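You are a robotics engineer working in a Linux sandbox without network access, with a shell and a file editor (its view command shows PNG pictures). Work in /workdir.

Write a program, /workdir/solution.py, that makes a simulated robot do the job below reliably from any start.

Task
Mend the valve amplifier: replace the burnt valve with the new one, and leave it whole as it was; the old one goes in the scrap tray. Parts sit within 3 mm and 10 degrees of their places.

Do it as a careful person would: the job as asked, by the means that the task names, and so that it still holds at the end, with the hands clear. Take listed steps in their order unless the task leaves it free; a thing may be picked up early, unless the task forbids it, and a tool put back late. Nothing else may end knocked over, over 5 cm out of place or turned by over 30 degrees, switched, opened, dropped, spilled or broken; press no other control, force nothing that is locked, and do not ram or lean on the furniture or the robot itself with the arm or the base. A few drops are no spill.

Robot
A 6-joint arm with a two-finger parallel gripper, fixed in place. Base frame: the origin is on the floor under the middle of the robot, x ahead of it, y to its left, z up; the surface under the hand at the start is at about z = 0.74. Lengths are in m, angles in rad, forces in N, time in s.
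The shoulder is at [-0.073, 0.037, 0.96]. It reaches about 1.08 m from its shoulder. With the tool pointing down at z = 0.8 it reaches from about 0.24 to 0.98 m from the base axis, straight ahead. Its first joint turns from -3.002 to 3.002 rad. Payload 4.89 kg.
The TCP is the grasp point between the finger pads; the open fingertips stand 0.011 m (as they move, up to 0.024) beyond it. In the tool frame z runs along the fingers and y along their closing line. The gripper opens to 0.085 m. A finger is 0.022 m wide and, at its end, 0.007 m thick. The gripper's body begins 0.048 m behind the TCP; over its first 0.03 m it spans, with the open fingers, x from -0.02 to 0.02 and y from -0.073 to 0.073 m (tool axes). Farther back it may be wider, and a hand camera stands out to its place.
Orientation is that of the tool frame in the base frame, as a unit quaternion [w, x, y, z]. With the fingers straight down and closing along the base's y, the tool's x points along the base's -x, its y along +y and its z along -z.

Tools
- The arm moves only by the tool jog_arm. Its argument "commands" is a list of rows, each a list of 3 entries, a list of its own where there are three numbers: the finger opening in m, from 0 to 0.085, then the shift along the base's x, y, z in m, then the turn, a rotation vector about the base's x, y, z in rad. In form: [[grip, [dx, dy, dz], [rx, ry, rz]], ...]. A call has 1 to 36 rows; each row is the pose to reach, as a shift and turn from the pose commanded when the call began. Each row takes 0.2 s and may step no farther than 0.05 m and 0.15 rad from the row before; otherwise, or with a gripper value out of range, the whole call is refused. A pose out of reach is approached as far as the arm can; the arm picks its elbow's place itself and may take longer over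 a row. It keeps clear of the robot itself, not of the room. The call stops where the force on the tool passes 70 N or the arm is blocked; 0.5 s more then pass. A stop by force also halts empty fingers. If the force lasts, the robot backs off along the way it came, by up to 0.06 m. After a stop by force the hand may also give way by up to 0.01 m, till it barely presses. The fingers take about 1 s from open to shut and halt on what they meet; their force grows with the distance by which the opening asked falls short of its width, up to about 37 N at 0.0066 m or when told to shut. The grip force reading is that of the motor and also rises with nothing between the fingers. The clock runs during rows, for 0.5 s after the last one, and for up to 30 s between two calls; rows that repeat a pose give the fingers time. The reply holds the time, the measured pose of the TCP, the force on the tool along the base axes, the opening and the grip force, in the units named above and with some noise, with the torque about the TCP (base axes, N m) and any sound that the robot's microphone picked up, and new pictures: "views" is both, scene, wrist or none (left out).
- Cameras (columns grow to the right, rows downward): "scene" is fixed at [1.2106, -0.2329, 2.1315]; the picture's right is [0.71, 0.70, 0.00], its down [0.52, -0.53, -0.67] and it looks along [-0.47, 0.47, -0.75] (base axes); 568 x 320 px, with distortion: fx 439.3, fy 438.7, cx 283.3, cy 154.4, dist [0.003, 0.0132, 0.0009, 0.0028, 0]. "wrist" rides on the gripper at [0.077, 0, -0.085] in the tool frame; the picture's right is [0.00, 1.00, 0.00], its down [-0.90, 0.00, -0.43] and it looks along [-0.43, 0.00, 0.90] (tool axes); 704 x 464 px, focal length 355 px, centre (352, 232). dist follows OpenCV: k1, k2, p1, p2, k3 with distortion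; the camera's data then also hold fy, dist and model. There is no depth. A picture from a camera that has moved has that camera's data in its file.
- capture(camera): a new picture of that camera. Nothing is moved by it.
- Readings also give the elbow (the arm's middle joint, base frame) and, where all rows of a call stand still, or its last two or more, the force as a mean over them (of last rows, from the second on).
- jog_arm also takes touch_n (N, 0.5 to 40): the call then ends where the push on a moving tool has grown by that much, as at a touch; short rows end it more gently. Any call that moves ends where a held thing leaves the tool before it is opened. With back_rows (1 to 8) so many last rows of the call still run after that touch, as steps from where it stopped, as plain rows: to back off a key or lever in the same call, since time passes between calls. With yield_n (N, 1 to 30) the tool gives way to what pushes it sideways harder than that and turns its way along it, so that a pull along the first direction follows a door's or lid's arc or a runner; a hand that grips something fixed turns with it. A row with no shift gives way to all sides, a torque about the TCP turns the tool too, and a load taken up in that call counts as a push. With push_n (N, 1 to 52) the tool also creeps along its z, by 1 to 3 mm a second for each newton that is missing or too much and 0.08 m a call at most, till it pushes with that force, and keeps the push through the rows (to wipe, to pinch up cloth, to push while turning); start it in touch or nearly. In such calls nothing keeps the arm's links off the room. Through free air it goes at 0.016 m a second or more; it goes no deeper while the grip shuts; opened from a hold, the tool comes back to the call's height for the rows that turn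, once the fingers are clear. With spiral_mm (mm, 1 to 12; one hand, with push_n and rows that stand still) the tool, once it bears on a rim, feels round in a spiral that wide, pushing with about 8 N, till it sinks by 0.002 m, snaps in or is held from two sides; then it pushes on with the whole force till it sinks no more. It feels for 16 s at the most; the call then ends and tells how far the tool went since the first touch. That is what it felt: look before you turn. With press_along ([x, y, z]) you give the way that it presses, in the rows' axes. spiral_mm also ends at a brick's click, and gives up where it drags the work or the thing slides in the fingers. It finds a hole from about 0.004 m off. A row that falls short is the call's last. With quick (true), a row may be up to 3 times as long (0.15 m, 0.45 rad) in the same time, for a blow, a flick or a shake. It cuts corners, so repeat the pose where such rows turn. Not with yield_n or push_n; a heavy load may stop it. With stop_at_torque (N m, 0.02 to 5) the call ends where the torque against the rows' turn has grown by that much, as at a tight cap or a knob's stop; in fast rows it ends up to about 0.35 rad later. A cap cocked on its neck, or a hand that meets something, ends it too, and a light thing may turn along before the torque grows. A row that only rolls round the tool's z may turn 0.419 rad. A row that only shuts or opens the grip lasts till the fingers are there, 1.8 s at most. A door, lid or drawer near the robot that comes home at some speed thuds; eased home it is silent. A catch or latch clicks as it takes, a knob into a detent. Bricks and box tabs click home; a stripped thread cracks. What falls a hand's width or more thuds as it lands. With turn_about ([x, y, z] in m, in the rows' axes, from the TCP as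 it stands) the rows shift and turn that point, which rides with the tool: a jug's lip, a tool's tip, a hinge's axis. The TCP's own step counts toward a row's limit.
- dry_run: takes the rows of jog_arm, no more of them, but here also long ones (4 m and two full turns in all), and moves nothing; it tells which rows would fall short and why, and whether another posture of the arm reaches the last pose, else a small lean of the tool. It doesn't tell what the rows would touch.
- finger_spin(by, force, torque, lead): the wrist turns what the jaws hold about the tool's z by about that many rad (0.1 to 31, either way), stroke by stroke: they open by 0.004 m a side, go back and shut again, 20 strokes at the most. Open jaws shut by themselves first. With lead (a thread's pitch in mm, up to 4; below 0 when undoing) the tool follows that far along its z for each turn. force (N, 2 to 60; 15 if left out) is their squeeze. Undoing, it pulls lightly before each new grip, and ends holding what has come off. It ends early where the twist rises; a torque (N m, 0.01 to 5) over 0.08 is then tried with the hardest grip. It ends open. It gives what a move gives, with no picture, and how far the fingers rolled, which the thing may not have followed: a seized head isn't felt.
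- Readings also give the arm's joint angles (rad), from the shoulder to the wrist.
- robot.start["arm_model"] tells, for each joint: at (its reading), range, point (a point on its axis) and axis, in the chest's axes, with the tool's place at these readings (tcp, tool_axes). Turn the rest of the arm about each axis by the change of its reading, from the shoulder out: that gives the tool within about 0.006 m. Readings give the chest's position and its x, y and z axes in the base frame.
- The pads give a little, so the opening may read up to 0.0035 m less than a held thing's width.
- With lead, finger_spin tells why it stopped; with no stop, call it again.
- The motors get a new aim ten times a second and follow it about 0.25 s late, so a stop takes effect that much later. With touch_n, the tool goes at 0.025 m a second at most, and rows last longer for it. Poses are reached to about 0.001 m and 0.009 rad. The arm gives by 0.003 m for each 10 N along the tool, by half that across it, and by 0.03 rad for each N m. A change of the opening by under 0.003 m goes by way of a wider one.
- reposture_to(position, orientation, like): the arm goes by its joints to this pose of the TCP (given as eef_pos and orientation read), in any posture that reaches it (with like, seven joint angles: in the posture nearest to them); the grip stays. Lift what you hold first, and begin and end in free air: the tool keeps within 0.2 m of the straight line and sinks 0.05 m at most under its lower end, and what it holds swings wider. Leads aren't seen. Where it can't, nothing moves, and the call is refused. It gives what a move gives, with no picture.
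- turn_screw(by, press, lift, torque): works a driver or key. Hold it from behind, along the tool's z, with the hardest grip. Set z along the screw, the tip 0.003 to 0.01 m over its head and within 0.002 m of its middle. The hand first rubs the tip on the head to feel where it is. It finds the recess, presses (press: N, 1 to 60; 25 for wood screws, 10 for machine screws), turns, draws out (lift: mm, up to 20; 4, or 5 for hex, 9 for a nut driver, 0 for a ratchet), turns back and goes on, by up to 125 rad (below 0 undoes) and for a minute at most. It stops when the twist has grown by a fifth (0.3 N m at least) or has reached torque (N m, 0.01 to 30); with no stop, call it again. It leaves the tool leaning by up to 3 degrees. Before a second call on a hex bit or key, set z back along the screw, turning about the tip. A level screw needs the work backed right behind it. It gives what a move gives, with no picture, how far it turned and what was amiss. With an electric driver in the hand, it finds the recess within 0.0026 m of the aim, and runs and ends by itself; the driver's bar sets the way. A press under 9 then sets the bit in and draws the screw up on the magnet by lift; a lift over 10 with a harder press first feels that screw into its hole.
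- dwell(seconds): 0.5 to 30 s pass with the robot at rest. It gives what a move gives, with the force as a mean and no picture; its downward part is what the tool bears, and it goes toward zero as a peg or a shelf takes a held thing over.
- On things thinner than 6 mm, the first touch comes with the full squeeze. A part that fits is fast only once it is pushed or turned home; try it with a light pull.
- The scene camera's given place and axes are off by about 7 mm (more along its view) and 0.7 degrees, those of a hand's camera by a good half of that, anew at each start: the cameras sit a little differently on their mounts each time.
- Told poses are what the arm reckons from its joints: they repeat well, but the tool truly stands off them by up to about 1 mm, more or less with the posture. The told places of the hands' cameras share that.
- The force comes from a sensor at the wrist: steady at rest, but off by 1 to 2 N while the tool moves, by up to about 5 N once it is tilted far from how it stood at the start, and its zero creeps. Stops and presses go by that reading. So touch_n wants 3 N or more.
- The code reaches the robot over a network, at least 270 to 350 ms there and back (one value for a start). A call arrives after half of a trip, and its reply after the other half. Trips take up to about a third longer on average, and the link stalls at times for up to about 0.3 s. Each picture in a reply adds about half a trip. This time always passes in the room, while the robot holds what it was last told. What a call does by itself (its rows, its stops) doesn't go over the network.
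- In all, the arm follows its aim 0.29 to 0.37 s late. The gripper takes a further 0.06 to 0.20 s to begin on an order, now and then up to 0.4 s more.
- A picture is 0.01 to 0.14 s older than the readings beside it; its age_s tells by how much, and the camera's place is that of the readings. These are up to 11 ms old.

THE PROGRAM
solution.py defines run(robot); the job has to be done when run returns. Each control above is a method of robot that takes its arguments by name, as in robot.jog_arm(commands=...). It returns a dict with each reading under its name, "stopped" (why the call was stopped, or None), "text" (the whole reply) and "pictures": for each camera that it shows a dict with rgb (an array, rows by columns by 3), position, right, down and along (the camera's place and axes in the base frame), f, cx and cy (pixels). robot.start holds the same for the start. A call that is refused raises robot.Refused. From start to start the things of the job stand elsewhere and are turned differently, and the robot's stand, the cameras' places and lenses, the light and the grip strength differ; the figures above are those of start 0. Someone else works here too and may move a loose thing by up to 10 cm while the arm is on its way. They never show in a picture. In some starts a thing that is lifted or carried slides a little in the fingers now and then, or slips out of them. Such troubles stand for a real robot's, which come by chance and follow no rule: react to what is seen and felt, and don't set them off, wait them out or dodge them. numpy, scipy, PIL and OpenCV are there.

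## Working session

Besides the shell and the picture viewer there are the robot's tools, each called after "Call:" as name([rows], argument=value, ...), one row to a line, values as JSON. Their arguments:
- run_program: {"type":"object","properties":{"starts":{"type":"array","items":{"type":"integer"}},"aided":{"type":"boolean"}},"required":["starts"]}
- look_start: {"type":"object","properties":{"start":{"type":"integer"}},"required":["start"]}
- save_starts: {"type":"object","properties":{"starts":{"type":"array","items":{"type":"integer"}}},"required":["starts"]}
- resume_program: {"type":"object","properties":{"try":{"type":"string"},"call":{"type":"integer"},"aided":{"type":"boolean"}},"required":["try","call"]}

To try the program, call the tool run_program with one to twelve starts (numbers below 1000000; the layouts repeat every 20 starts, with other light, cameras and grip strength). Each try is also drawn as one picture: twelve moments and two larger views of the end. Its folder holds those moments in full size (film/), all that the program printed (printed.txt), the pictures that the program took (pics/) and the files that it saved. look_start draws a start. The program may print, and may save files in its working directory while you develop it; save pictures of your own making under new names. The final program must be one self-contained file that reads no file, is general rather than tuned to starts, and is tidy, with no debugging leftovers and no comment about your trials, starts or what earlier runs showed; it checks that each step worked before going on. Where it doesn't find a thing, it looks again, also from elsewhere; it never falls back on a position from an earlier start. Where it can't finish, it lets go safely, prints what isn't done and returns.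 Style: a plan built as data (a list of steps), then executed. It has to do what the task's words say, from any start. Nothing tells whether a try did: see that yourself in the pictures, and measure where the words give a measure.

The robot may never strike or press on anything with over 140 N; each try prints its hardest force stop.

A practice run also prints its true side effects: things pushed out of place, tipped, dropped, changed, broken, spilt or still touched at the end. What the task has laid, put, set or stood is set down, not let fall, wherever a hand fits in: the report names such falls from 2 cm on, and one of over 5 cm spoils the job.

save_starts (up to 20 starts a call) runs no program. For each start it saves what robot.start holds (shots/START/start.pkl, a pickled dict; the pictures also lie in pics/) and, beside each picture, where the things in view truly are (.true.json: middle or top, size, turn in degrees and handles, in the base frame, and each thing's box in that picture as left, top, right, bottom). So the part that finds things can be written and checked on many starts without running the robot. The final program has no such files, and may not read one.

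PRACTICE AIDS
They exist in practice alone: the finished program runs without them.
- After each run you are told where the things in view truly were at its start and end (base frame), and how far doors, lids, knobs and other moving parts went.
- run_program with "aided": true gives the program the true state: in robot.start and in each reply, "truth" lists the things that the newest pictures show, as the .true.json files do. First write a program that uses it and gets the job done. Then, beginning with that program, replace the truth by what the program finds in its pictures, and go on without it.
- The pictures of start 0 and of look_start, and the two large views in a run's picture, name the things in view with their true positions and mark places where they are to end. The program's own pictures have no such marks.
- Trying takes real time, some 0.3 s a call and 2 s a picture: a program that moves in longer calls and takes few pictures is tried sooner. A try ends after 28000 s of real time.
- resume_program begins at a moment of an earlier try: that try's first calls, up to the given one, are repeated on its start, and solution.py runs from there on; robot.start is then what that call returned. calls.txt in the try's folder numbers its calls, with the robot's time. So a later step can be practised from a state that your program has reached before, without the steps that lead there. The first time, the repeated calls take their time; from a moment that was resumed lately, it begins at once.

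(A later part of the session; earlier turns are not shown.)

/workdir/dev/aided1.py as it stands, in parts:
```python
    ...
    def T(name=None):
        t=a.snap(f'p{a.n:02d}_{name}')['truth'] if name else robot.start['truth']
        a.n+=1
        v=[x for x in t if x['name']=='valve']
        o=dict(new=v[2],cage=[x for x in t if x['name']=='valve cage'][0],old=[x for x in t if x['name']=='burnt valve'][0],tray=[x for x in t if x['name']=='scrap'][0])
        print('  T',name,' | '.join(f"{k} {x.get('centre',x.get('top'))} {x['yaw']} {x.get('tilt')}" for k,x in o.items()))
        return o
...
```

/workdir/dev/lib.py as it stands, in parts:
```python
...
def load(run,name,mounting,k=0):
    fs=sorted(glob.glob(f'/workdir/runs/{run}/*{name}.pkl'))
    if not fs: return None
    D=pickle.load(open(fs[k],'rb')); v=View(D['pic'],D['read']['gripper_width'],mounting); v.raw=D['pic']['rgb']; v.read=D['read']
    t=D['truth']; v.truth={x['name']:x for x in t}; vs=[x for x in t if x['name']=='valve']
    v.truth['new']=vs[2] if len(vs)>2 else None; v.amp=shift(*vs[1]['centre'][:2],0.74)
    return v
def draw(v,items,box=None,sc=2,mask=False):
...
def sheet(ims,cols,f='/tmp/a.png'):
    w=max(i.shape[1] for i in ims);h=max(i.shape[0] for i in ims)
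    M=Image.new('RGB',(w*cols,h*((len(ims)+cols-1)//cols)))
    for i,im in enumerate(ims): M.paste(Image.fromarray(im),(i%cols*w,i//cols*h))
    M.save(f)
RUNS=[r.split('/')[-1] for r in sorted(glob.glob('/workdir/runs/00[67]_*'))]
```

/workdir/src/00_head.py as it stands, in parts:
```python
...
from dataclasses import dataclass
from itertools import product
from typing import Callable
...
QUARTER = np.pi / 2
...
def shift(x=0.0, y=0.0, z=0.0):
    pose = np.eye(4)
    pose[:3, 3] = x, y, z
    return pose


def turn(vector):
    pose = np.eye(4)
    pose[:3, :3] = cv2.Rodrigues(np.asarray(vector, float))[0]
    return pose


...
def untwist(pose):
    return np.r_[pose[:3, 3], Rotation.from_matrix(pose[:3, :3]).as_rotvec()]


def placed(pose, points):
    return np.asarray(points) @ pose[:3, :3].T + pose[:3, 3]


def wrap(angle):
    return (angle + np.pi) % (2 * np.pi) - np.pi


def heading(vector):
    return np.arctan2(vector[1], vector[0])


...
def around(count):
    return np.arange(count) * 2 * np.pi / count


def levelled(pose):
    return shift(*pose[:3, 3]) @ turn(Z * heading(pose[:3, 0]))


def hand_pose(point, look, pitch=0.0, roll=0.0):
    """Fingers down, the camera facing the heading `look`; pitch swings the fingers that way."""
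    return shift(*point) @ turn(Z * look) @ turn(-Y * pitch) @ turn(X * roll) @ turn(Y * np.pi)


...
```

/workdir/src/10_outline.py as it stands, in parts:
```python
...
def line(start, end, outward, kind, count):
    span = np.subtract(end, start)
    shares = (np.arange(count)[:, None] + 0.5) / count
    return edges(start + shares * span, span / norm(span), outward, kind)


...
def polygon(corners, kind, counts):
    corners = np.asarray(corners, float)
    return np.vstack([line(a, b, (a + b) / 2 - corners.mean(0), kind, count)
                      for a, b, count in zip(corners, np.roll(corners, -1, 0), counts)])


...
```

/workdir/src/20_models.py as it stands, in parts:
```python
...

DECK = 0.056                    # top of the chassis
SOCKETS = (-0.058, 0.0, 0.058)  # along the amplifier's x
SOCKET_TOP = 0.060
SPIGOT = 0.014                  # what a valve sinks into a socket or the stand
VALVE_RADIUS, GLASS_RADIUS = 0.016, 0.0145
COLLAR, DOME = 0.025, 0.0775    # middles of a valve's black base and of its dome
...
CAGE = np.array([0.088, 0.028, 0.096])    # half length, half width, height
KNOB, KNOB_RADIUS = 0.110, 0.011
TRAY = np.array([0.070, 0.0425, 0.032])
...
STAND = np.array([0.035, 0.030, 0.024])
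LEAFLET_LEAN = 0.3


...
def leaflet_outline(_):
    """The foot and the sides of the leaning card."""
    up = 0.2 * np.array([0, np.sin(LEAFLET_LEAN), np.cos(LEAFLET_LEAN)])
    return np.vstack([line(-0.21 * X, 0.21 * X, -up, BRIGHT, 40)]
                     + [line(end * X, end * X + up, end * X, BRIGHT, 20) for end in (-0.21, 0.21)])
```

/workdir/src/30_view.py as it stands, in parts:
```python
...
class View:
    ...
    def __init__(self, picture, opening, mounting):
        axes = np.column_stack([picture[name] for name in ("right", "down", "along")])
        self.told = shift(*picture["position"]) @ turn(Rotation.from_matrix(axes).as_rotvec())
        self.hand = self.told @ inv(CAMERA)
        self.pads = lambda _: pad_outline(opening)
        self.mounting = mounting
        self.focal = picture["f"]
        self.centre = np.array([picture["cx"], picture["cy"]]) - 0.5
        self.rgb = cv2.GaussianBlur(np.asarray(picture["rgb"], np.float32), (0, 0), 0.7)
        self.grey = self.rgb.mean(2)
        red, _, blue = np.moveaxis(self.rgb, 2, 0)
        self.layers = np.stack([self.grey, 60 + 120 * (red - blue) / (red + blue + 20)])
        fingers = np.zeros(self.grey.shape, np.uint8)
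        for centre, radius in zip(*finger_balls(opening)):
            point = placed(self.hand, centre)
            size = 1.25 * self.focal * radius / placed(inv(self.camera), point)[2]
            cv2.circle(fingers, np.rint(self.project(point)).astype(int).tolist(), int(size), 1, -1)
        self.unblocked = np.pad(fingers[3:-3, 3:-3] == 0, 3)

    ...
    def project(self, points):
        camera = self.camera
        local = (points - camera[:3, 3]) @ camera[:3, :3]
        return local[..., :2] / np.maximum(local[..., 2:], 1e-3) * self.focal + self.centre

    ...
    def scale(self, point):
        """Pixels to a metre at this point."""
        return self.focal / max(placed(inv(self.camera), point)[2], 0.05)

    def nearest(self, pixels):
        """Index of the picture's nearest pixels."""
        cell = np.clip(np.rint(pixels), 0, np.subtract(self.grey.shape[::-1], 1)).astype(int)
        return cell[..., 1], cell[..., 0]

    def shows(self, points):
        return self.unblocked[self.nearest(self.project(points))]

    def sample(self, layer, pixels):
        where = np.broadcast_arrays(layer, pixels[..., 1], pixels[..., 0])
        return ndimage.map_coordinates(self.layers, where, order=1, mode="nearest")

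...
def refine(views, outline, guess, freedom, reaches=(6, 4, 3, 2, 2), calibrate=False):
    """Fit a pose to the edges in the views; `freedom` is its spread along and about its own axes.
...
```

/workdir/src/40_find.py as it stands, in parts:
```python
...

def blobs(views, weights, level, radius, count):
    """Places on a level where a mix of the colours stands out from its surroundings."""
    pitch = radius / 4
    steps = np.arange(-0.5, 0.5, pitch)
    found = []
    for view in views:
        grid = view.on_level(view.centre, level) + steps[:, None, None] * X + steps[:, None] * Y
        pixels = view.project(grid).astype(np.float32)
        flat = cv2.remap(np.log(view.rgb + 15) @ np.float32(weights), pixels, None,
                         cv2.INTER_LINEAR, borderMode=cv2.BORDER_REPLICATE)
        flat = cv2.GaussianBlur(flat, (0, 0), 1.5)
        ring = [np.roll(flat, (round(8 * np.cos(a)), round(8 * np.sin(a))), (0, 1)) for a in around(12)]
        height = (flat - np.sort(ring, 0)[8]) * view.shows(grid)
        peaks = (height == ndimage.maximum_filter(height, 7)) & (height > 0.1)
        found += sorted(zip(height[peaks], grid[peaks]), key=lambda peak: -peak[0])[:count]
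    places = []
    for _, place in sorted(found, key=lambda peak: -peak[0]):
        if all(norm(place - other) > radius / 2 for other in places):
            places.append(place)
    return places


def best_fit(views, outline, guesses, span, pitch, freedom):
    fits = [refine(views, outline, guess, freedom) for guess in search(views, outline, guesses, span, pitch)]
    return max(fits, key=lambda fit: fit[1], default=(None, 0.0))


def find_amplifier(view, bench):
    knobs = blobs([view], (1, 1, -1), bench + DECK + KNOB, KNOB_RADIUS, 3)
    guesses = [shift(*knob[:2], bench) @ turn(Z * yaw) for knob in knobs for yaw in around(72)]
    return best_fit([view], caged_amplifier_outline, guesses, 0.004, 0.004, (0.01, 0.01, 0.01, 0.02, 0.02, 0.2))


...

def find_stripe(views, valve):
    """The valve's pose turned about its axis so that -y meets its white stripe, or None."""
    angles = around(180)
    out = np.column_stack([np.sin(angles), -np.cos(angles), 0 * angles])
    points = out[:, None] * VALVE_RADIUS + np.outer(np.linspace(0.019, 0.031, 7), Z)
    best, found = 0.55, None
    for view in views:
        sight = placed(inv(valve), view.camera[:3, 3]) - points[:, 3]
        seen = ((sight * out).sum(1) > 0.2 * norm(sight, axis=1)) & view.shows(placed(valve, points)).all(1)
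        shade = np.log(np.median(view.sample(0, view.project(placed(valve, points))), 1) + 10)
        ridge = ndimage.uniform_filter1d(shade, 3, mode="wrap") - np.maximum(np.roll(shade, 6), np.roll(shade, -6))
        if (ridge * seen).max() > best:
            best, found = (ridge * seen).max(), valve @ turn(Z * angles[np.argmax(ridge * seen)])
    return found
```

View /tmp/a.png

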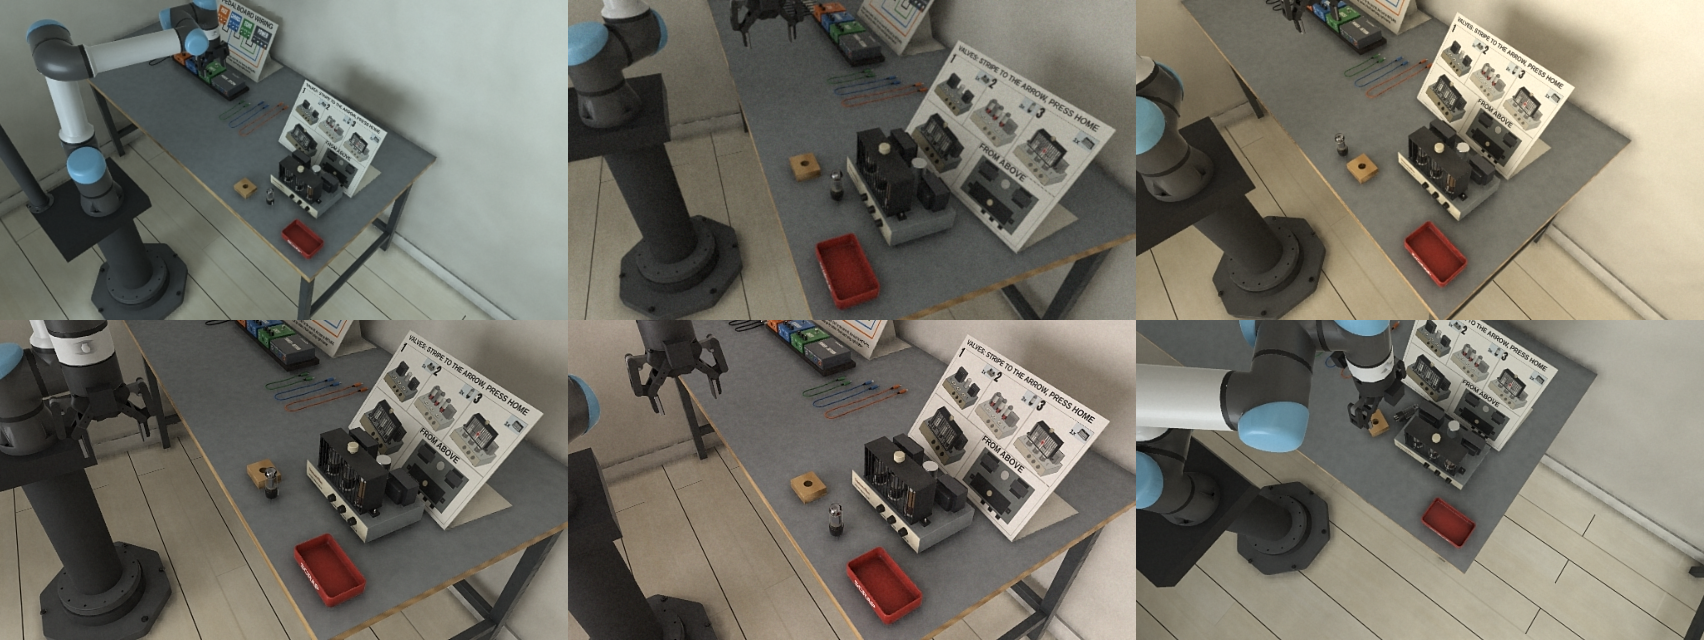

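```bash
cd /workdir && python3 - <<'E'
def sub(f,a,b):
    s=open(f).read(); assert a in s,(f,a); open(f,'w').write(s.replace(a,b))
sub('src/20_models.py','''DECK = 0.056                    # top of the chassis
''','''BENCH = 0.74
DECK = 0.056                    # top of the chassis
''')
sub('src/20_models.py','''LEAFLET_LEAN = 0.3
''','''LEAFLET_LEAN = turn(X * -0.3)
CAGE_ON_SIDE = turn(X * -QUARTER)
VALVE_ON_SIDE = turn(X * -(QUARTER + 0.03))

# Solids are lists of rounded boxes: low corner, high corner, rounding.
AMPLIFIER_SOLID = [((-0.125, -0.035, 0), (0.125, 0.116, DECK), 0),
                   ((-0.005, -0.050, 0.015), (0.100, -0.035, 0.045), 0),       # controls
                   ((-0.111, 0.050, DECK), (0.111, 0.116, 0.120), 0),          # transformers
                   ((-0.098, 0, DECK), (-0.098, 0, 0.069), 0.003),             # the cage's pins
                   ((0.098, 0, DECK), (0.098, 0, 0.069), 0.003)]
CAGE_SOLID = [(CAGE * (-1, -1, 0), CAGE, 0),
              ((-0.107, -0.010, 0), (0.107, 0.010, 0.012), 0),
              (Z * KNOB, Z * KNOB, KNOB_RADIUS)]
VALVE_SOLID = [(Z * SPIGOT, Z * DOME, VALVE_RADIUS)]
TRAY_SOLID = [(TRAY * low, TRAY * high, 0.003) for low, high in (
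    ((-1, -1, 0), (-1, 1, 1)), ((1, -1, 0), (1, 1, 1)), ((-1, -1, 0), (1, -1, 1)), ((-1, 1, 0), (1, 1, 1)))]
STAND_SOLID = [(STAND * (-1, -1, 0), STAND, 0)]
LEAFLET_SOLID = [((-0.21, 0, 0), (0.21, 0.25, 0.28), 0.008)]
''')
sub('src/20_models.py','''    """The foot and the sides of the leaning card."""
    up = 0.2 * np.array([0, np.sin(LEAFLET_LEAN), np.cos(LEAFLET_LEAN)])
    return np.vstack([line(-0.21 * X, 0.21 * X, -up, BRIGHT, 40)]
                     + [line(end * X, end * X + up, end * X, BRIGHT, 20) for end in (-0.21, 0.21)])
''','''    """The foot and the sides of the card."""
    return np.vstack([line(-0.21 * X, 0.21 * X, -Z, BRIGHT, 40)]
                     + [line(end * X, end * X + 0.2 * Z, end * X, BRIGHT, 20) for end in (-0.21, 0.21)])
''')
open('src/25_hand.py','w').write('''# -------------------------------------------------------------------- hand

CAMERA = shift(0.077, 0, -0.085) @ turn(Y * -0.4451) @ turn(Z * QUARTER)
WIDE = 0.085


def fingertip(opening):
    """How far the fingertips stand beyond the TCP."""
    return np.sqrt(0.0571 ** 2 - (opening / 2 - 0.0049) ** 2) - 0.032


def finger_balls(opening):
    """Balls (x, y, z, radius in the tool frame) that fill the fingers and their links."""
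    tip, inner = fingertip(opening), opening / 2
    balls = [(x, inner + 0.0037, tip - back, 0.004)
             for x in (-0.0075, 0, 0.0075) for back in np.arange(0.0035, 0.04, 0.0055)]
    for x in (-0.007, 0.007):
        balls += [(x, inner + out, tip - back, radius) for out, back, radius in (
            (0.009, 0.024, 0.005), (0.009, 0.032, 0.005), (0.009, 0.044, 0.009), (0.017, 0.047, 0.008))]
        balls += list(np.linspace((x, inner + 0.025, tip - 0.051, 0.008), (x, 0.059, -0.080, 0.011), 5))
        balls += list(np.linspace((2 * x, inner + 0.009, tip - 0.046, 0.006), (2 * x, 0.013, -0.080, 0.007), 5))
    return np.vstack([balls, np.multiply(balls, (1, -1, 1, 1))])


@lru_cache
def hand_balls(opening):
    """The fingers, the camera with its bracket, and the gripper's body up to the wrist."""
    camera = [(*placed(CAMERA, (x, y, -0.011)), 0.020) for x, y in product((-0.011, 0.011), repeat=2)]
    body = [(0, 0, -back, 0.050) for back in np.arange(0.11, 0.28, 0.03)]
    return np.vstack([finger_balls(opening), camera, (0.055, 0, -0.118, 0.028), body])


def pad_outline(opening):
    """The light sides of the two finger pads, in the tool frame."""
    pad = np.array([(0.011, opening / 2 + out, fingertip(opening) - back) for out, back in
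                    ((0.0014, 0.0385), (0.0067, 0.0385), (0.0067, 0.0045), (0.0014, 0.0045))])
    return np.vstack([polygon(pad * (1, side, 1), BRIGHT, (4, 10, 0, 10)) for side in (1, -1)])


def grip(height, pitch, depth):
    """The hand in a part's frame, pinching its axis at `height`, `depth` beyond the TCP."""
    return hand_pose(Z * height, QUARTER, pitch) @ shift(z=-depth)


def either_way(grips):
    return [pose @ turn(Z * half) for half in (0, np.pi) for pose in grips]


KNOB_GRIPS = either_way([grip(KNOB, 0, 0.015)])
SLANTED_KNOB_GRIPS = either_way([grip(KNOB + 0.001, pitch, 0.018) for pitch in (0.8, 0.6, 1.0, 0.4, 1.2, 1.4)])
TOP_GRIPS = [turn(Z * yaw) @ grip(0.079, 0, 0) for yaw in (0, 0.3, -0.3, 0.6, -0.6)]
SLANTED_GRIPS = [grip(0.062, pitch, 0.018) for pitch in (0.7, 0.85, 0.55, 1.0)]
CROSS_GRIPS = either_way([grip(height, QUARTER + lean, 0.017)
                          for height in (0.05, 0.064, COLLAR) for lean in (0, -0.4, 0.4)])


''')
sub('src/00_head.py','from itertools import product','from functools import lru_cache, partial\nfrom itertools import product')
sub('src/30_view.py','''        for centre, radius in zip(*finger_balls(opening)):
            point = placed(self.hand, centre)
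            size = 1.25 * self.focal * radius / placed(inv(self.camera), point)[2]
''','''        for *centre, radius in finger_balls(opening):
            point = placed(self.hand, centre)
            size = 1.25 * radius * self.scale(point)
''')
s=open('src/40_find.py').read()
a=s.index('FLAT ='); b=s.index('def blobs')
s=s[:a]+'''# Freedoms for refine(), along and about a thing's own axes.
FLAT = (0.01, 0.01, 0.001, 0.005, 0.005, 0.2)
LYING = (0.01, 0.001, 0.01, 0.01, 0.2, 0)
LOOSE = (0.01, 0.01, 0.01, 0.05, 0.05, 0.2)
HELD = (0.003, 0.003, 0.002, 0.06, 0.06, 0.2)


'''+s[b:]
a=s.index('def find_amplifier'); b=s.index('def find_stripe')
s=s[:a]+'''def reddest_place(picture):
    """Where on the bench the scene camera sees something like the red tray."""
    steps = np.arange(-1, 1, 0.01)
    grid = np.array(list(product(steps, steps, [BENCH + TRAY[2] / 2])))
    right, down, along = ((grid - picture["position"]) @ picture[axis] for axis in ("right", "down", "along"))
    pixels = picture["f"] * np.array([down, right]) / np.maximum(along, 1e-3) + [[picture["cy"]], [picture["cx"]]]
    redness = ndimage.map_coordinates(np.log(picture["rgb"] + 15.0) @ (1, -1.5, 0.5), pixels, order=1)
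    return grid[np.argmax(ndimage.gaussian_filter(redness.reshape(len(steps), -1), 3))]


def find_caged_amplifier(view):
    """Its pose, and the support of the cage and of the chassis, which tells front from back."""
    knobs = blobs([view], (1, 1, -1), BENCH + DECK + KNOB, KNOB_RADIUS, 4)
    guesses = [shift(*knob[:2], BENCH) @ turn(Z * yaw) for knob in knobs for yaw in around(72)]
    pose, support = best_fit([view], caged_amplifier_outline, guesses, 0.004, 0.004, LOOSE)
    if support < 0.5:
        return None, 0.0
    ways = [refine([view], chassis_outline, pose @ turn(Z * half), FLAT) for half in (0, np.pi)]
    pose, support = max(ways, key=lambda fit: fit[1])
    return shift(z=BENCH - pose[2, 3]) @ levelled(pose), support


def find_nearby(views, outline, pose):
    """A thing that stands on the bench about here."""
    here = shift(*pose[:3, 3])
    guesses = [here @ turn(Z * yaw) @ inv(here) @ pose for yaw in np.arange(-0.5, 0.51, 0.05)]
    return best_fit(views, outline, guesses, 0.144, 0.008, (0.01, 0.01, 0.003, 0.02, 0.02, 0.1))


def find_tray(views):
    guesses = [shift(*place[:2], BENCH) @ turn(Z * yaw / 2)
               for place in blobs(views, (1, -1, 0), BENCH + 0.02, 0.05, 2) for yaw in around(24)]
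    return best_fit(views, tray_outline, guesses, 0.03, 0.005, FLAT)


def find_stand(views):
    guesses = [shift(*place[:2], BENCH) @ turn(Z * yaw / 2)
               for place in blobs(views, (0, 1, -1), BENCH + 0.02, 0.035, 3) for yaw in around(18)]
    return best_fit(views, stand_outline, guesses, 0.024, 0.004, FLAT)


def find_cage(views, floor, allowed):
    """The cage, standing or on its side on this floor."""
    fits = []
    for rest, level, yaws, freedom in ((np.eye(4), KNOB, around(36) / 2, FLAT),
                                       (CAGE_ON_SIDE, CAGE[1], around(72), LYING)):
        guesses = [shift(*knob) @ turn(Z * yaw) @ rest @ shift(z=-KNOB) for knob in
                   filter(allowed, blobs(views, (2, 1, -2), floor + level, KNOB_RADIUS, 4)) for yaw in yaws]
        fits.append(best_fit(views, cage_outline, guesses, 0.004, 0.004, freedom))
    return max(fits, key=lambda fit: fit[1])


def find_valve(views, floor, allowed, burnt=False):
    """A loose valve, standing or lying on this floor."""
    outline, mark, weights = (burnt_valve_outline, DOME, Y) if burnt else (valve_outline, COLLAR, -Y)
    fits = []
    for rest, level, yaws, freedom in ((np.eye(4), mark, [0], FLAT),
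                                       (VALVE_ON_SIDE, VALVE_RADIUS, around(30), LYING)):
        guesses = [shift(*place) @ turn(Z * yaw) @ rest @ shift(z=-mark) for place in
                   filter(allowed, blobs(views, weights, floor + level, VALVE_RADIUS, 25)) for yaw in yaws]
        fits.append(best_fit(views, outline, guesses, 0.010, 0.002, freedom))
    return max(fits, key=lambda fit: fit[1])


'''+s[b:]
s=s.rstrip('\n')+'''


def find_burnt_socket(view, sockets):
    """The index of the socket whose valve is clearly the brownest, or None."""
    glass = np.array(list(product((-0.006, 0, 0.006), [-0.012], np.linspace(0.04, 0.065, 6))))
    warmth = np.array([np.median(view.sample(1, view.project(placed(socket, glass)))) for socket in sockets])
    return np.argmax(warmth) if warmth.max() > np.median(warmth) + 10 else None


class BenchMap:
    """Where the bench is, and how far each of its places is from whatever lies on it."""

    CELL = 0.005

    def __init__(self, views, amplifier):
        steps = np.arange(-0.9, 0.9, self.CELL)
        self.grid = amplifier[:3, 3] + steps[:, None, None] * X + steps[:, None] * Y
        apron = placed(amplifier, list(product(np.arange(-0.25, 0.2, 0.01), np.arange(-0.18, -0.07, 0.01), [0])))
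        seen, bare = np.zeros((2, len(steps), len(steps)))
        for view in views:
            shade = np.log(cv2.GaussianBlur(view.rgb, (0, 0), 1.2) + 10)
            shade -= np.median(shade[view.nearest(view.project(apron[view.shows(apron)]))], 0)
            level = shade.mean(2)
            plain = ((np.abs(level) < 0.35) & (np.ptp(shade, axis=2) < 0.12)
                     & (ndimage.morphological_gradient(level, 5) < 0.15))
            shown = view.shows(self.grid)
            seen += shown
            bare += shown & plain[view.nearest(view.project(self.grid))]
        patches, _ = ndimage.label(ndimage.binary_opening((bare == seen) & (seen > 0), iterations=2))
        touching = patches[self.cells(apron)]
        free = np.isin(patches, touching[touching > 0])
        self.rim = cv2.convexHull(self.grid[free, :2].astype(np.float32))
        self.room = self.CELL * (ndimage.distance_transform_edt(free) - ndimage.distance_transform_edt(~free))

    def cells(self, points):
        cell = np.rint((points - self.grid[0, 0]) / self.CELL).astype(int).clip(0, len(self.grid) - 1)
        return cell[..., 0], cell[..., 1]

    def holds(self, point):
        return cv2.pointPolygonTest(self.rim, point[:2].tolist(), True) > -0.02

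    def spots(self, half_length, half_width, near):
        """Poses with bare bench for this far around them; the roomiest and nearest first."""
        patch = list(product(np.linspace(-half_length, half_length, 9), np.linspace(-half_width, half_width, 9), [0]))
        places = self.grid[::4, ::4][self.room[::4, ::4] > 0.04]
        scored = []
        for yaw in (0, QUARTER):
            facing = turn(Z * (heading(near[:3, 0]) + yaw))
            room = self.room[self.cells(places[:, None] + placed(facing, patch))].min(1)
            scores = np.minimum(room, 0.03) - 0.05 * norm(places - near[:3, 3], axis=1)
            scored += [(score, shift(*place) @ facing) for score, place in zip(scores, places)]
        return [pose for _, pose in sorted(scored, key=lambda entry: -entry[0])]


'''
open('src/40_find.py','w').write(s)
E
cat > /tmp/t2.py <<'E'
exec(open('dev/lib.py').read())
C=pickle.load(open('dev/cal.pkl','rb'))
ims=[]
for r in RUNS:
    m=C[r]; t=time.time()
    V=[load(r,'s0',m),load(r,'s1',m)]; amp=V[0].amp
    lf,ls=find_nearby(V,leaflet_outline,amp@shift(y=0.2)@LEAFLET_LEAN); t1=time.time()
    B=BenchMap(V,amp); sp=B.spots(0.107,0.145,amp); t2=time.time()
    def allowed(p):
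        l=placed(inv(lf),p); a=placed(inv(amp),p)
        return B.holds(p) and not(abs(l[0])<0.23 and l[1]>0) and not (abs(a[0])<.125 and -.035<a[1]<.116)
    vp,vs=find_valve(V,0.74,allowed)
    tr,ts=find_tray(V); st,ss=find_stand(V)
    print(r,'leaf',untwist(inv(amp)@lf).round(3),round(ls,2),'spot',untwist(inv(amp)@sp[0])[[0,1,5]].round(2),'valve',((placed(vp,Z*.046)-V[0].truth['new']['centre'])*1000).round(),round(vs,2),round(ts,2),round(ss,2),np.round([t1-t,t2-t1,time.time()-t2],1))
    im=np.dstack([np.clip(B.room*1500,0,155)+100*(B.room>0)]*3).astype(np.uint8)
    im[B.cells(placed(sp[0],list(product(np.arange(-.1,.1,.004),np.arange(-.028,.028,.004),[0]))))]=(255,0,0)
    im[B.cells(np.c_[B.rim[:,0],0*B.rim[:,0,0]])]=(0,255,0)
    ims.append(np.rot90(im)[60:270,:280])
sheet(ims,4)
import json
e=[]
for d in sorted(glob.glob('shots/*')):
    S=pickle.load(open(d+'/start.pkl','rb')); t=[x for x in json.load(open(d+'/pics/000_scene.true.json'))['things'] if x['name']=='scrap'][0]
    e.append(round(norm(reddest_place(S['pictures']['scene'])[:2]-t['top'][:2]),2).item())
print(e)
E
python3 /tmp/t2.py
```

```text
Traceback (most recent call last):
  File "/tmp/t2.py", line 14, in <module>
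    print(r,'leaf',untwist(inv(amp)@lf).round(3),round(ls,2),'spot',untwist(inv(amp)@sp[0])[[0,1,5]].round(2),'valve',((placed(vp,Z*.046)-V[0].truth['new']['centre'])*1000).round(),round(vs,2),round(ts,2),round(ss,2),np.round([t1-t,t2-t1,time.time()-t2],1))
                                                                                     ~~^^^
IndexError: list index out of range
```

View /tmp/a.png

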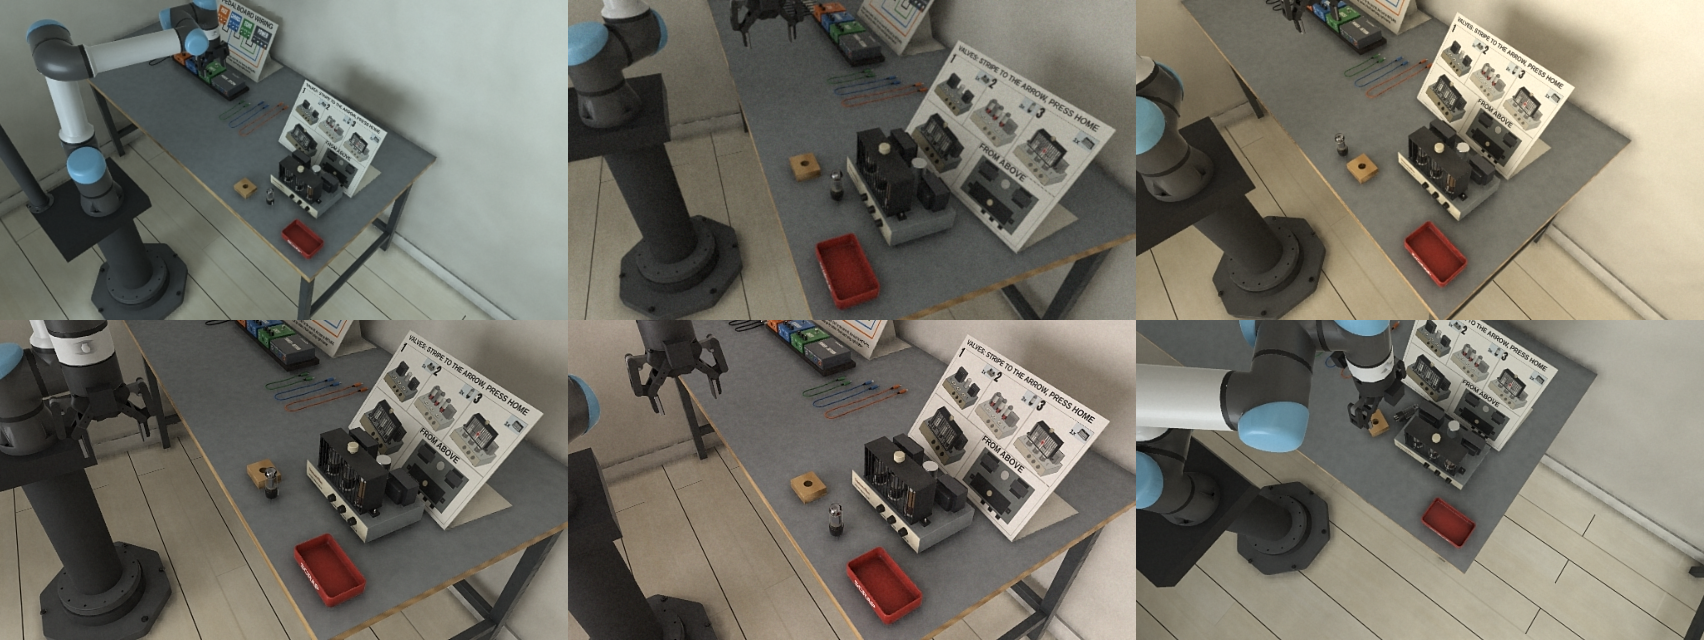

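```bash
cd /workdir && cat > /tmp/t3.py <<'E'
exec(open('dev/lib.py').read())
C=pickle.load(open('dev/cal.pkl','rb'))
ims=[]
for r in RUNS[:12:3]:
  for n in ('s0','s1'):
    view=load(r,n,C[r]); amplifier=view.amp
    apron = placed(amplifier, list(product(np.arange(-0.25, 0.2, 0.01), np.arange(-0.18, -0.07, 0.01), [0])))
    shade = np.log(cv2.GaussianBlur(view.rgb, (0, 0), 1.2) + 10)
    shade -= np.median(shade[view.nearest(view.project(apron[view.shows(apron)]))], 0)
    level = shade.mean(2)
    im=np.dstack([np.abs(level) < 0.35,np.ptp(shade, axis=2) < 0.12,ndimage.morphological_gradient(level, 5) < 0.15])*255
    im[~view.unblocked]//=2
    ims+=[view.raw[::2,::2],im[::2,::2].astype(np.uint8)]
sheet(ims,4)
E
python3 /tmp/t3.py
```

```text
(no output)
```

View /tmp/a.png

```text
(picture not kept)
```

```bash
cd /workdir && cat > dev/ed.py <<'E'
def sub(f,a,b):
    s=open(f).read(); assert s.count(a)==1,(f,a,s.count(a)); open(f,'w').write(s.replace(a,b))
def cut(f,a,b,new):
    s=open(f).read(); i=s.index(a); j=s.index(b,i+1) if b else len(s); open(f,'w').write(s[:i]+new+s[j:])
E
python3 - <<'E'
exec(open('dev/ed.py').read())
cut('src/40_find.py','            shade = np.log(cv2.GaussianBlur','            shown = ','''            shade = np.log(cv2.GaussianBlur(view.rgb, (0, 0), 1.2) + 10)
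            shade -= shade[..., 1:2] * (1, 0, 1)
            shade -= np.median(shade[view.nearest(view.project(apron[view.shows(apron)]))], 0)
            plain = ((np.abs(shade) < (0.07, 0.45, 0.07))
                     & (ndimage.morphological_gradient(shade, (5, 5, 1)) < 0.15)).all(2)
''')
E
python3 /tmp/t2.py
```

```text
006_start0 leaf [-0.059  0.147 -0.002 -0.306 -0.003 -0.032] 0.46 spot [-0.46 -0.08  1.57] valve [-725.  273.   -0.] 0.63 0.67 0.78 [0.5 0.1 2.1]
006_start2 leaf [-0.02   0.183  0.001 -0.307 -0.021  0.05 ] 0.87 spot [-0.4  -0.08  1.57] valve [-0. -0.  0.] 0.59 0.67 0.74 [0.4 0.1 2.5]
006_start3 leaf [ 0.019  0.172  0.001 -0.313 -0.031  0.141] 0.71 spot [-0.4  -0.08  1.57] valve [ 1. -2.  0.] 0.66 0.68 0.86 [0.4 0.1 2.3]
006_start4 leaf [ 0.007  0.196  0.004 -0.284 -0.021  0.043] 0.9 spot [-0.34 -0.08  1.57] valve [-737.  254.   31.] 0.51 0.78 0.81 [0.4 0.1 2.3]
007_start1 leaf [ 0.035  0.203 -0.002 -0.316 -0.032  0.299] 0.69 spot [-0.38 -0.08  1.57] valve [ 2. -1.  1.] 0.64 0.67 0.94 [0.4 0.1 2.3]
007_start10 leaf [-0.066  0.183 -0.001 -0.307  0.003 -0.06 ] 0.86 spot [-0.52 -0.08  1.57] valve [-1.  1.  1.] 0.77 0.93 0.8 [0.4 0.1 2.5]
007_start11 leaf [-0.102  0.181 -0.003 -0.313 -0.007 -0.121] 0.87 spot [-0.54 -0.08  1.57] valve [ 1. -1.  0.] 0.64 0.95 0.84 [0.4 0.1 1.9]
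007_start13 leaf [ 0.026  0.165  0.002 -0.307 -0.027  0.002] 0.69 spot [-0.48 -0.08  1.57] valve [ 0. -1.  0.] 0.66 0.74 0.84 [0.4 0.1 2.4]
007_start15 leaf [-0.057  0.154 -0.002 -0.306  0.003 -0.058] 0.51 spot [-0.46 -0.08  1.57] valve [ 1.  1. -1.] 0.6 0.73 0.88 [0.4 0.1 2.3]
007_start16 leaf [-0.007  0.16   0.    -0.304 -0.01   0.098] 0.61 spot [-0.56 -0.08  1.57] valve [-2. -1.  1.] 0.72 0.79 0.83 [0.4 0.1 2.3]
007_start17 leaf [ 0.046  0.191 -0.    -0.311 -0.01   0.147] 0.7 spot [-0.52 -0.08  1.57] valve [ 1. -1.  1.] 0.71 0.68 0.82 [0.4 0.1 2.5]
007_start19 leaf [ 0.006  0.187  0.002 -0.305 -0.036  0.139] 0.73 spot [-0.4  -0.08  1.57] valve [ 3. -1. -0.] 0.57 0.78 0.83 [0.4 0.1 2.4]
007_start5 leaf [-0.025  0.195 -0.    -0.308 -0.023  0.052] 0.87 spot [-0.46 -0.08  1.57] valve [-1.  0. -0.] 0.65 0.88 0.81 [0.4 0.1 2.3]
007_start6 leaf [-0.09   0.176 -0.002 -0.313 -0.025 -0.069] 0.94 spot [-0.5  -0.1   1.57] valve [ 1. -1. -1.] 0.55 0.71 0.74 [0.4 0.1 2.3]
007_start8 leaf [ 0.021  0.198 -0.001 -0.312 -0.03   0.234] 0.67 spot [-0.5  -0.08  1.57] valve [ 438. -121.  -31.] 0.37 0.76 0.78 [0.4 0.1 2.3]
007_start9 leaf [-0.045  0.126 -0.    -0.303  0.02  -0.019] 0.38 spot [-0.4  -0.08  1.57] valve [-684.  315.    0.] 0.59 0.75 0.82 [0.4 0.1 1.9]
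[0.03, 0.01, 0.02, 0.01, 0.0, 0.01, 0.01, 0.01, 0.02, 0.02, 0.0, 0.01, 0.01, 0.01, 0.01, 0.04, 0.02, 0.02, 0.01, 0.03, 0.01, 0.01, 0.04, 0.01, 0.03]
```

View /tmp/a.png

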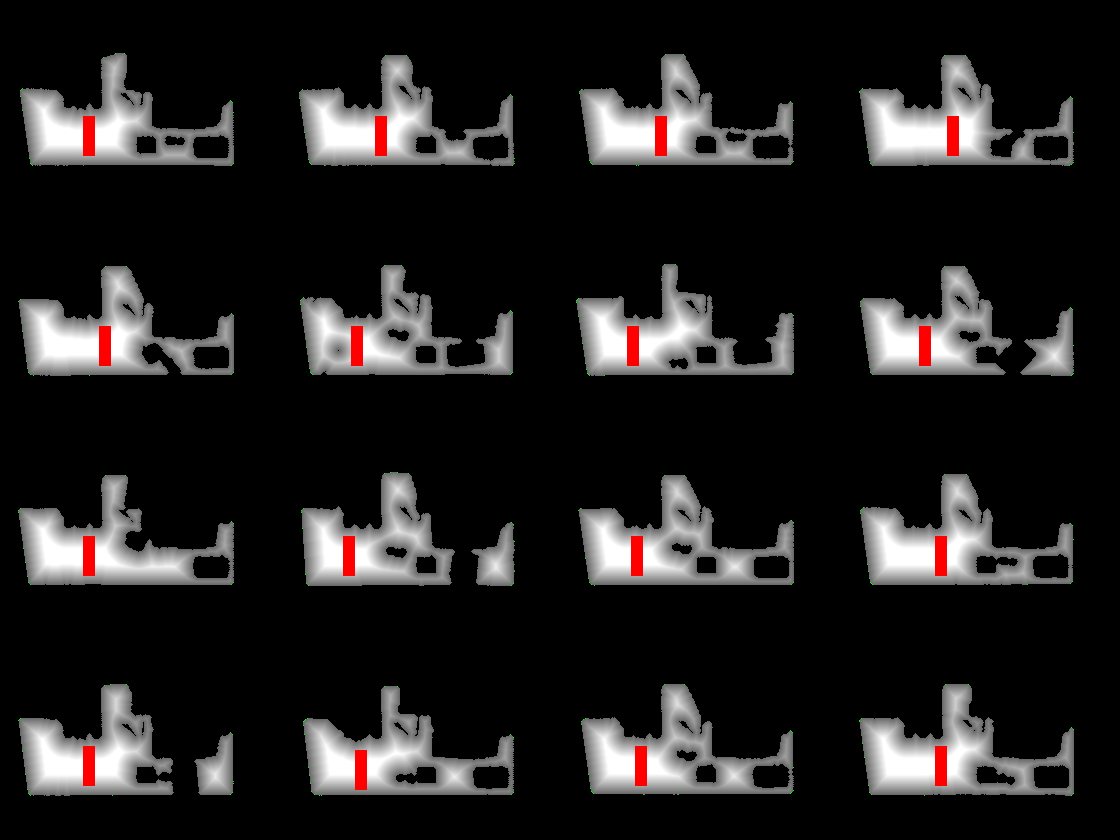

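```bash
cd /workdir && cat > /tmp/t4.py <<'E'
exec(open('dev/lib.py').read())
C=pickle.load(open('dev/cal.pkl','rb'))
ims=[]
for r in RUNS:
    m=C[r]
    V=[load(r,'s0',m),load(r,'s1',m)]; amp=V[0].amp; T=V[0].truth['new']
    if T['tilt']>5: continue
    p=shift(*T['centre'][:2],0.74)
    b=blobs(V,-Y,0.74+COLLAR,VALVE_RADIUS,25); d=[norm(x[:2]-p[:2,3]) for x in b]
    N=[load(r,n,m) for n in ('n0','n1','n2')]
    q,s=refine(N,valve_outline,shift(.003,-.002)@p,LOOSE)
    st=[find_stripe([v],q) for v in N]+[find_stripe(N,q)]
    f=refine(N,striped_valve_outline,st[-1],HELD)[0] if st[-1] is not None else None
    print(r,len(b),np.argmin(d),round(min(d)*1000),[round(refine([v],valve_outline,p,FLAT)[1],2).item() for v in V+N],round(s,2),(untwist(inv(p)@q)*1000).round(),[None if x is None else round(np.degrees(wrap(heading(x[:3,0])-np.radians(T['yaw'])))) for x in st+[f]])
    if r in('007_start8','006_start0','007_start9'): ims+=[draw(v,[(valve_outline,p)],40,3) for v in V+N]
sheet(ims,5)
E
python3 /tmp/t4.py
```

```text
006_start0 49 3 13 [0.73, 0.55, 0.6, 0.66, 0.62] 0.57 [-1. -0. -2.  3. 35.  8.] [None, None, None, None, None]
006_start2 47 11 9 [0.71, 0.5, 0.53, 0.62, 0.53] 0.53 [-1.  1. -2.  6. 22.  6.] [None, None, None, None, None]
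006_start3 49 8 10 [0.73, 0.54, 0.58, 0.71, 0.55] 0.58 [ -0.  -1.  -3. -19.   4.   8.] [None, None, None, None, None]
007_start10 47 5 9 [0.71, 0.82, 0.57, 0.6, 0.58] 0.49 [ -0.  -0.  -3.  -9. -11.   3.] [None, None, None, None, None]
007_start11 48 4 13 [0.64, 0.76, 0.58, 0.65, 0.55] 0.58 [ 1. -1. -2.  1. 19. 12.] [None, None, None, None, None]
007_start13 48 18 10 [0.69, 0.78, 0.56, 0.7, 0.58] 0.58 [-0. -2. -2. -5.  9. 12.] [None, None, None, None, None]
007_start16 48 3 8 [0.67, 0.76, 0.68, 0.58, 0.52] 0.58 [-1. -1. -0.  3.  6.  8.] [None, 0, None, 0, 1]
007_start17 49 5 15 [0.67, 0.79, 0.56, 0.64, 0.52] 0.54 [ 0. -1. -2.  7. 10.  9.] [None, None, None, None, None]
007_start19 48 47 14 [0.75, 0.5, 0.62, 0.6, 0.58] 0.59 [-0.  0. -3. -2. 18. 11.] [None, None, None, None, None]
007_start5 47 12 13 [0.75, 0.54, 0.6, 0.68, 0.52] 0.55 [-2.  1. -4. 22. 27.  6.] [None, None, None, None, None]
007_start6 49 8 13 [0.54, 0.72, 0.56, 0.62, 0.49] 0.51 [-1. -1. -2.  5. 33.  4.] [None, None, None, None, None]
007_start8 49 12 13 [0.64, 0.68, 0.58, 0.57, 0.51] 0.56 [  1.   3.  -1.  14. -12.   4.] [None, None, None, None, None]
007_start9 49 11 9 [0.61, 0.51, 0.61, 0.68, 0.45] 0.56 [  1.  -0.  -3. -15.  18.   9.] [None, None, None, None, None]
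```

View /tmp/a.png

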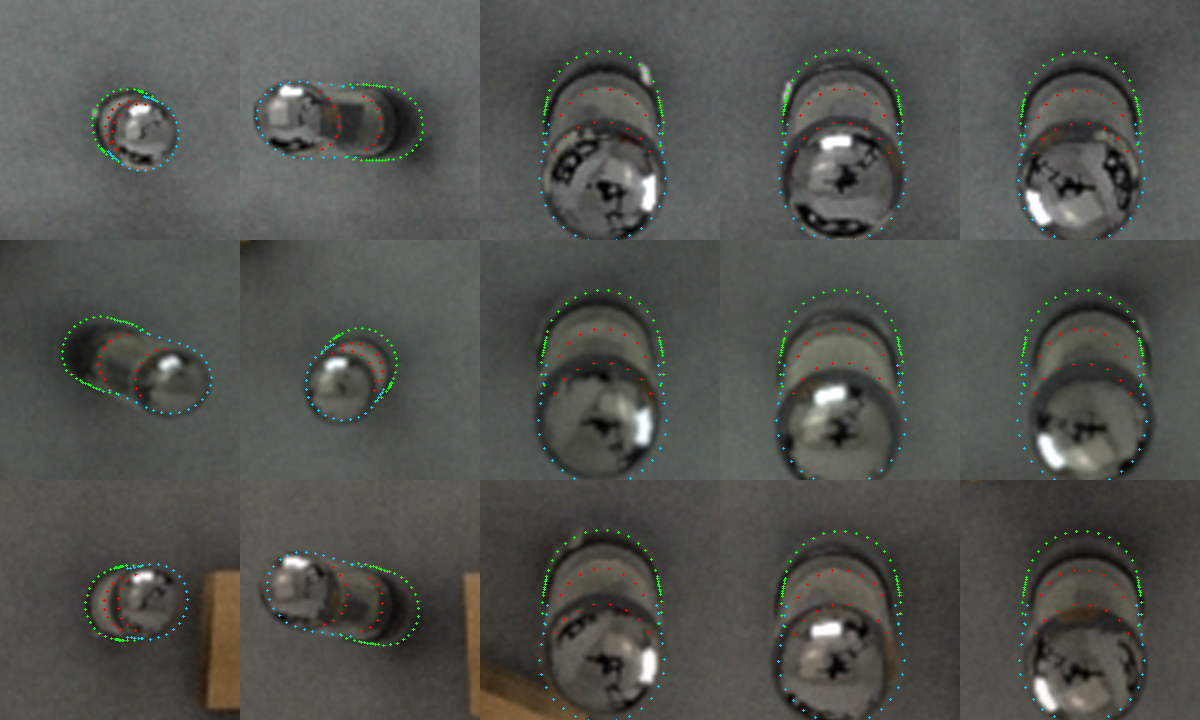

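```bash
cd /workdir && cat > /tmp/t5.py <<'E'
exec(open('dev/lib.py').read())
C=pickle.load(open('dev/cal.pkl','rb'))
ims=[]
for r in RUNS:
    m=C[r]; out=[]
    for n in ('m1','m2','m6','m10'):
        v=load(r,n,m)
        if v is None: continue
        T=v.truth['new']
        if T['tilt']>5: continue
        p=shift(*T['centre'])@shift(z=-.046)@turn(Z*np.radians(T['yaw']))
        q,s=refine([v],valve_outline,p,HELD if n=='m6' else FLAT,(10,6,4,3,2))
        st=find_stripe([v],q)
        f,s2=refine([v],striped_valve_outline,q if st is None else st,HELD if n=='m6' else FLAT,(4,3,2))
        out+=[n,round(s2,2),(untwist(inv(p)@f)*[1000,1000,1000,57,57,57]).round().astype(int),None if st is None else round(np.degrees(untwist(inv(p)@st)[5]))]
        if r in('007_start8','006_start3'): ims+=[draw(v,[(striped_valve_outline,f)],*{'m1':(50,4),'m2':(100,2),'m6':(100,2),'m10':(50,4)}[n])]
    print(r,*out)
sheet(ims,4)
E
python3 /tmp/t5.py
```

```text
006_start0 m1 0.57 [ 0  1 -1  0  0  0] 0 m2 0.54 [ 0  0 -1  0  0  0] 0 m6 0.68 [0 0 1 1 0 0] 0 m10 0.77 [ 0 -1  0  0  0  0] -2
006_start2 m1 0.58 [0 0 0 0 0 0] 0 m2 0.51 [0 4 0 0 0 1] 0 m6 0.74 [ 0  2 -2  1  0  0] 0 m10 0.77 [ 0 -1  0  0  0  1] 0
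006_start3 m1 0.73 [0 1 0 0 0 1] None m2 0.56 [ 0  3 -1  0  0  1] 2 m6 0.6 [0 0 0 1 0 0] 0 m10 0.81 [ 0 -1 -1  0  0  1] 0
006_start4
007_start1
007_start10 m1 0.68 [ 1 -1 -1  0  0  0] None m2 0.59 [ 1  1 -1  0  0  0] -2 m6 0.73 [-1  1  2  2  0  1] 0 m10 0.84 [-1  0  0  0  0  0] 2
007_start11 m1 0.67 [-1  1 -1  0  0 -1] -2 m2 0.57 [-1  4 -1  0  0 -1] -2 m6 0.72 [ 1  0 -2  1  0  0] 0 m10 0.84 [ 1 -1 -1  0  0  0] 0
007_start13 m1 0.65 [-1  2 -1  0  0 -1] 0 m2 0.49 [-1  1  0  0  0  0] 2 m6 0.74 [-1  1 -2  1  1  0] -2 m10 0.82 [ 0 -2  0  0  0  0] 0
007_start15
007_start16 m1 0.63 [ 0  2 -1  0  0  0] -2 m2 0.65 [ 0 -1 -1  0  0  0] -2
007_start17 m1 0.67 [ 0  2 -1  0  0  0] 0 m2 0.55 [ 0  4 -1  0  0 -1] 0
007_start19 m1 0.62 [ 0 -1 -1  0  0 -1] -2 m2 0.53 [ 1  2 -1  0  0 -1] -2 m6 0.69 [ 0  1 -2  1  0  0] 0 m10 0.77 [ 0  0  0  0  0 -1] 0
007_start5 m1 0.68 [-1 -1 -1  0  0  0] 0 m2 0.57 [-1  2 -2  0  0  0] 0 m6 0.64 [-1 -1  0  1  0 -1] -2 m10 0.81 [-1 -1  0  0  0  0] 0
007_start6 m1 0.55 [ 1  0 -1  0  0  0] None m2 0.54 [ 1  3 -1  0  0  0] 0 m6 0.63 [0 0 0 1 0 0] -2 m10 0.81 [ 0 -1  0  0  0  0] 0
007_start8 m1 0.66 [-1 -2  0  0  0  0] 0 m2 0.52 [-1  1 -1  0  0  0] 0 m6 0.64 [-1  4 -2  1  0  0] -2 m10 0.79 [ 0  2 -1  0  0  0] 0
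007_start9
```

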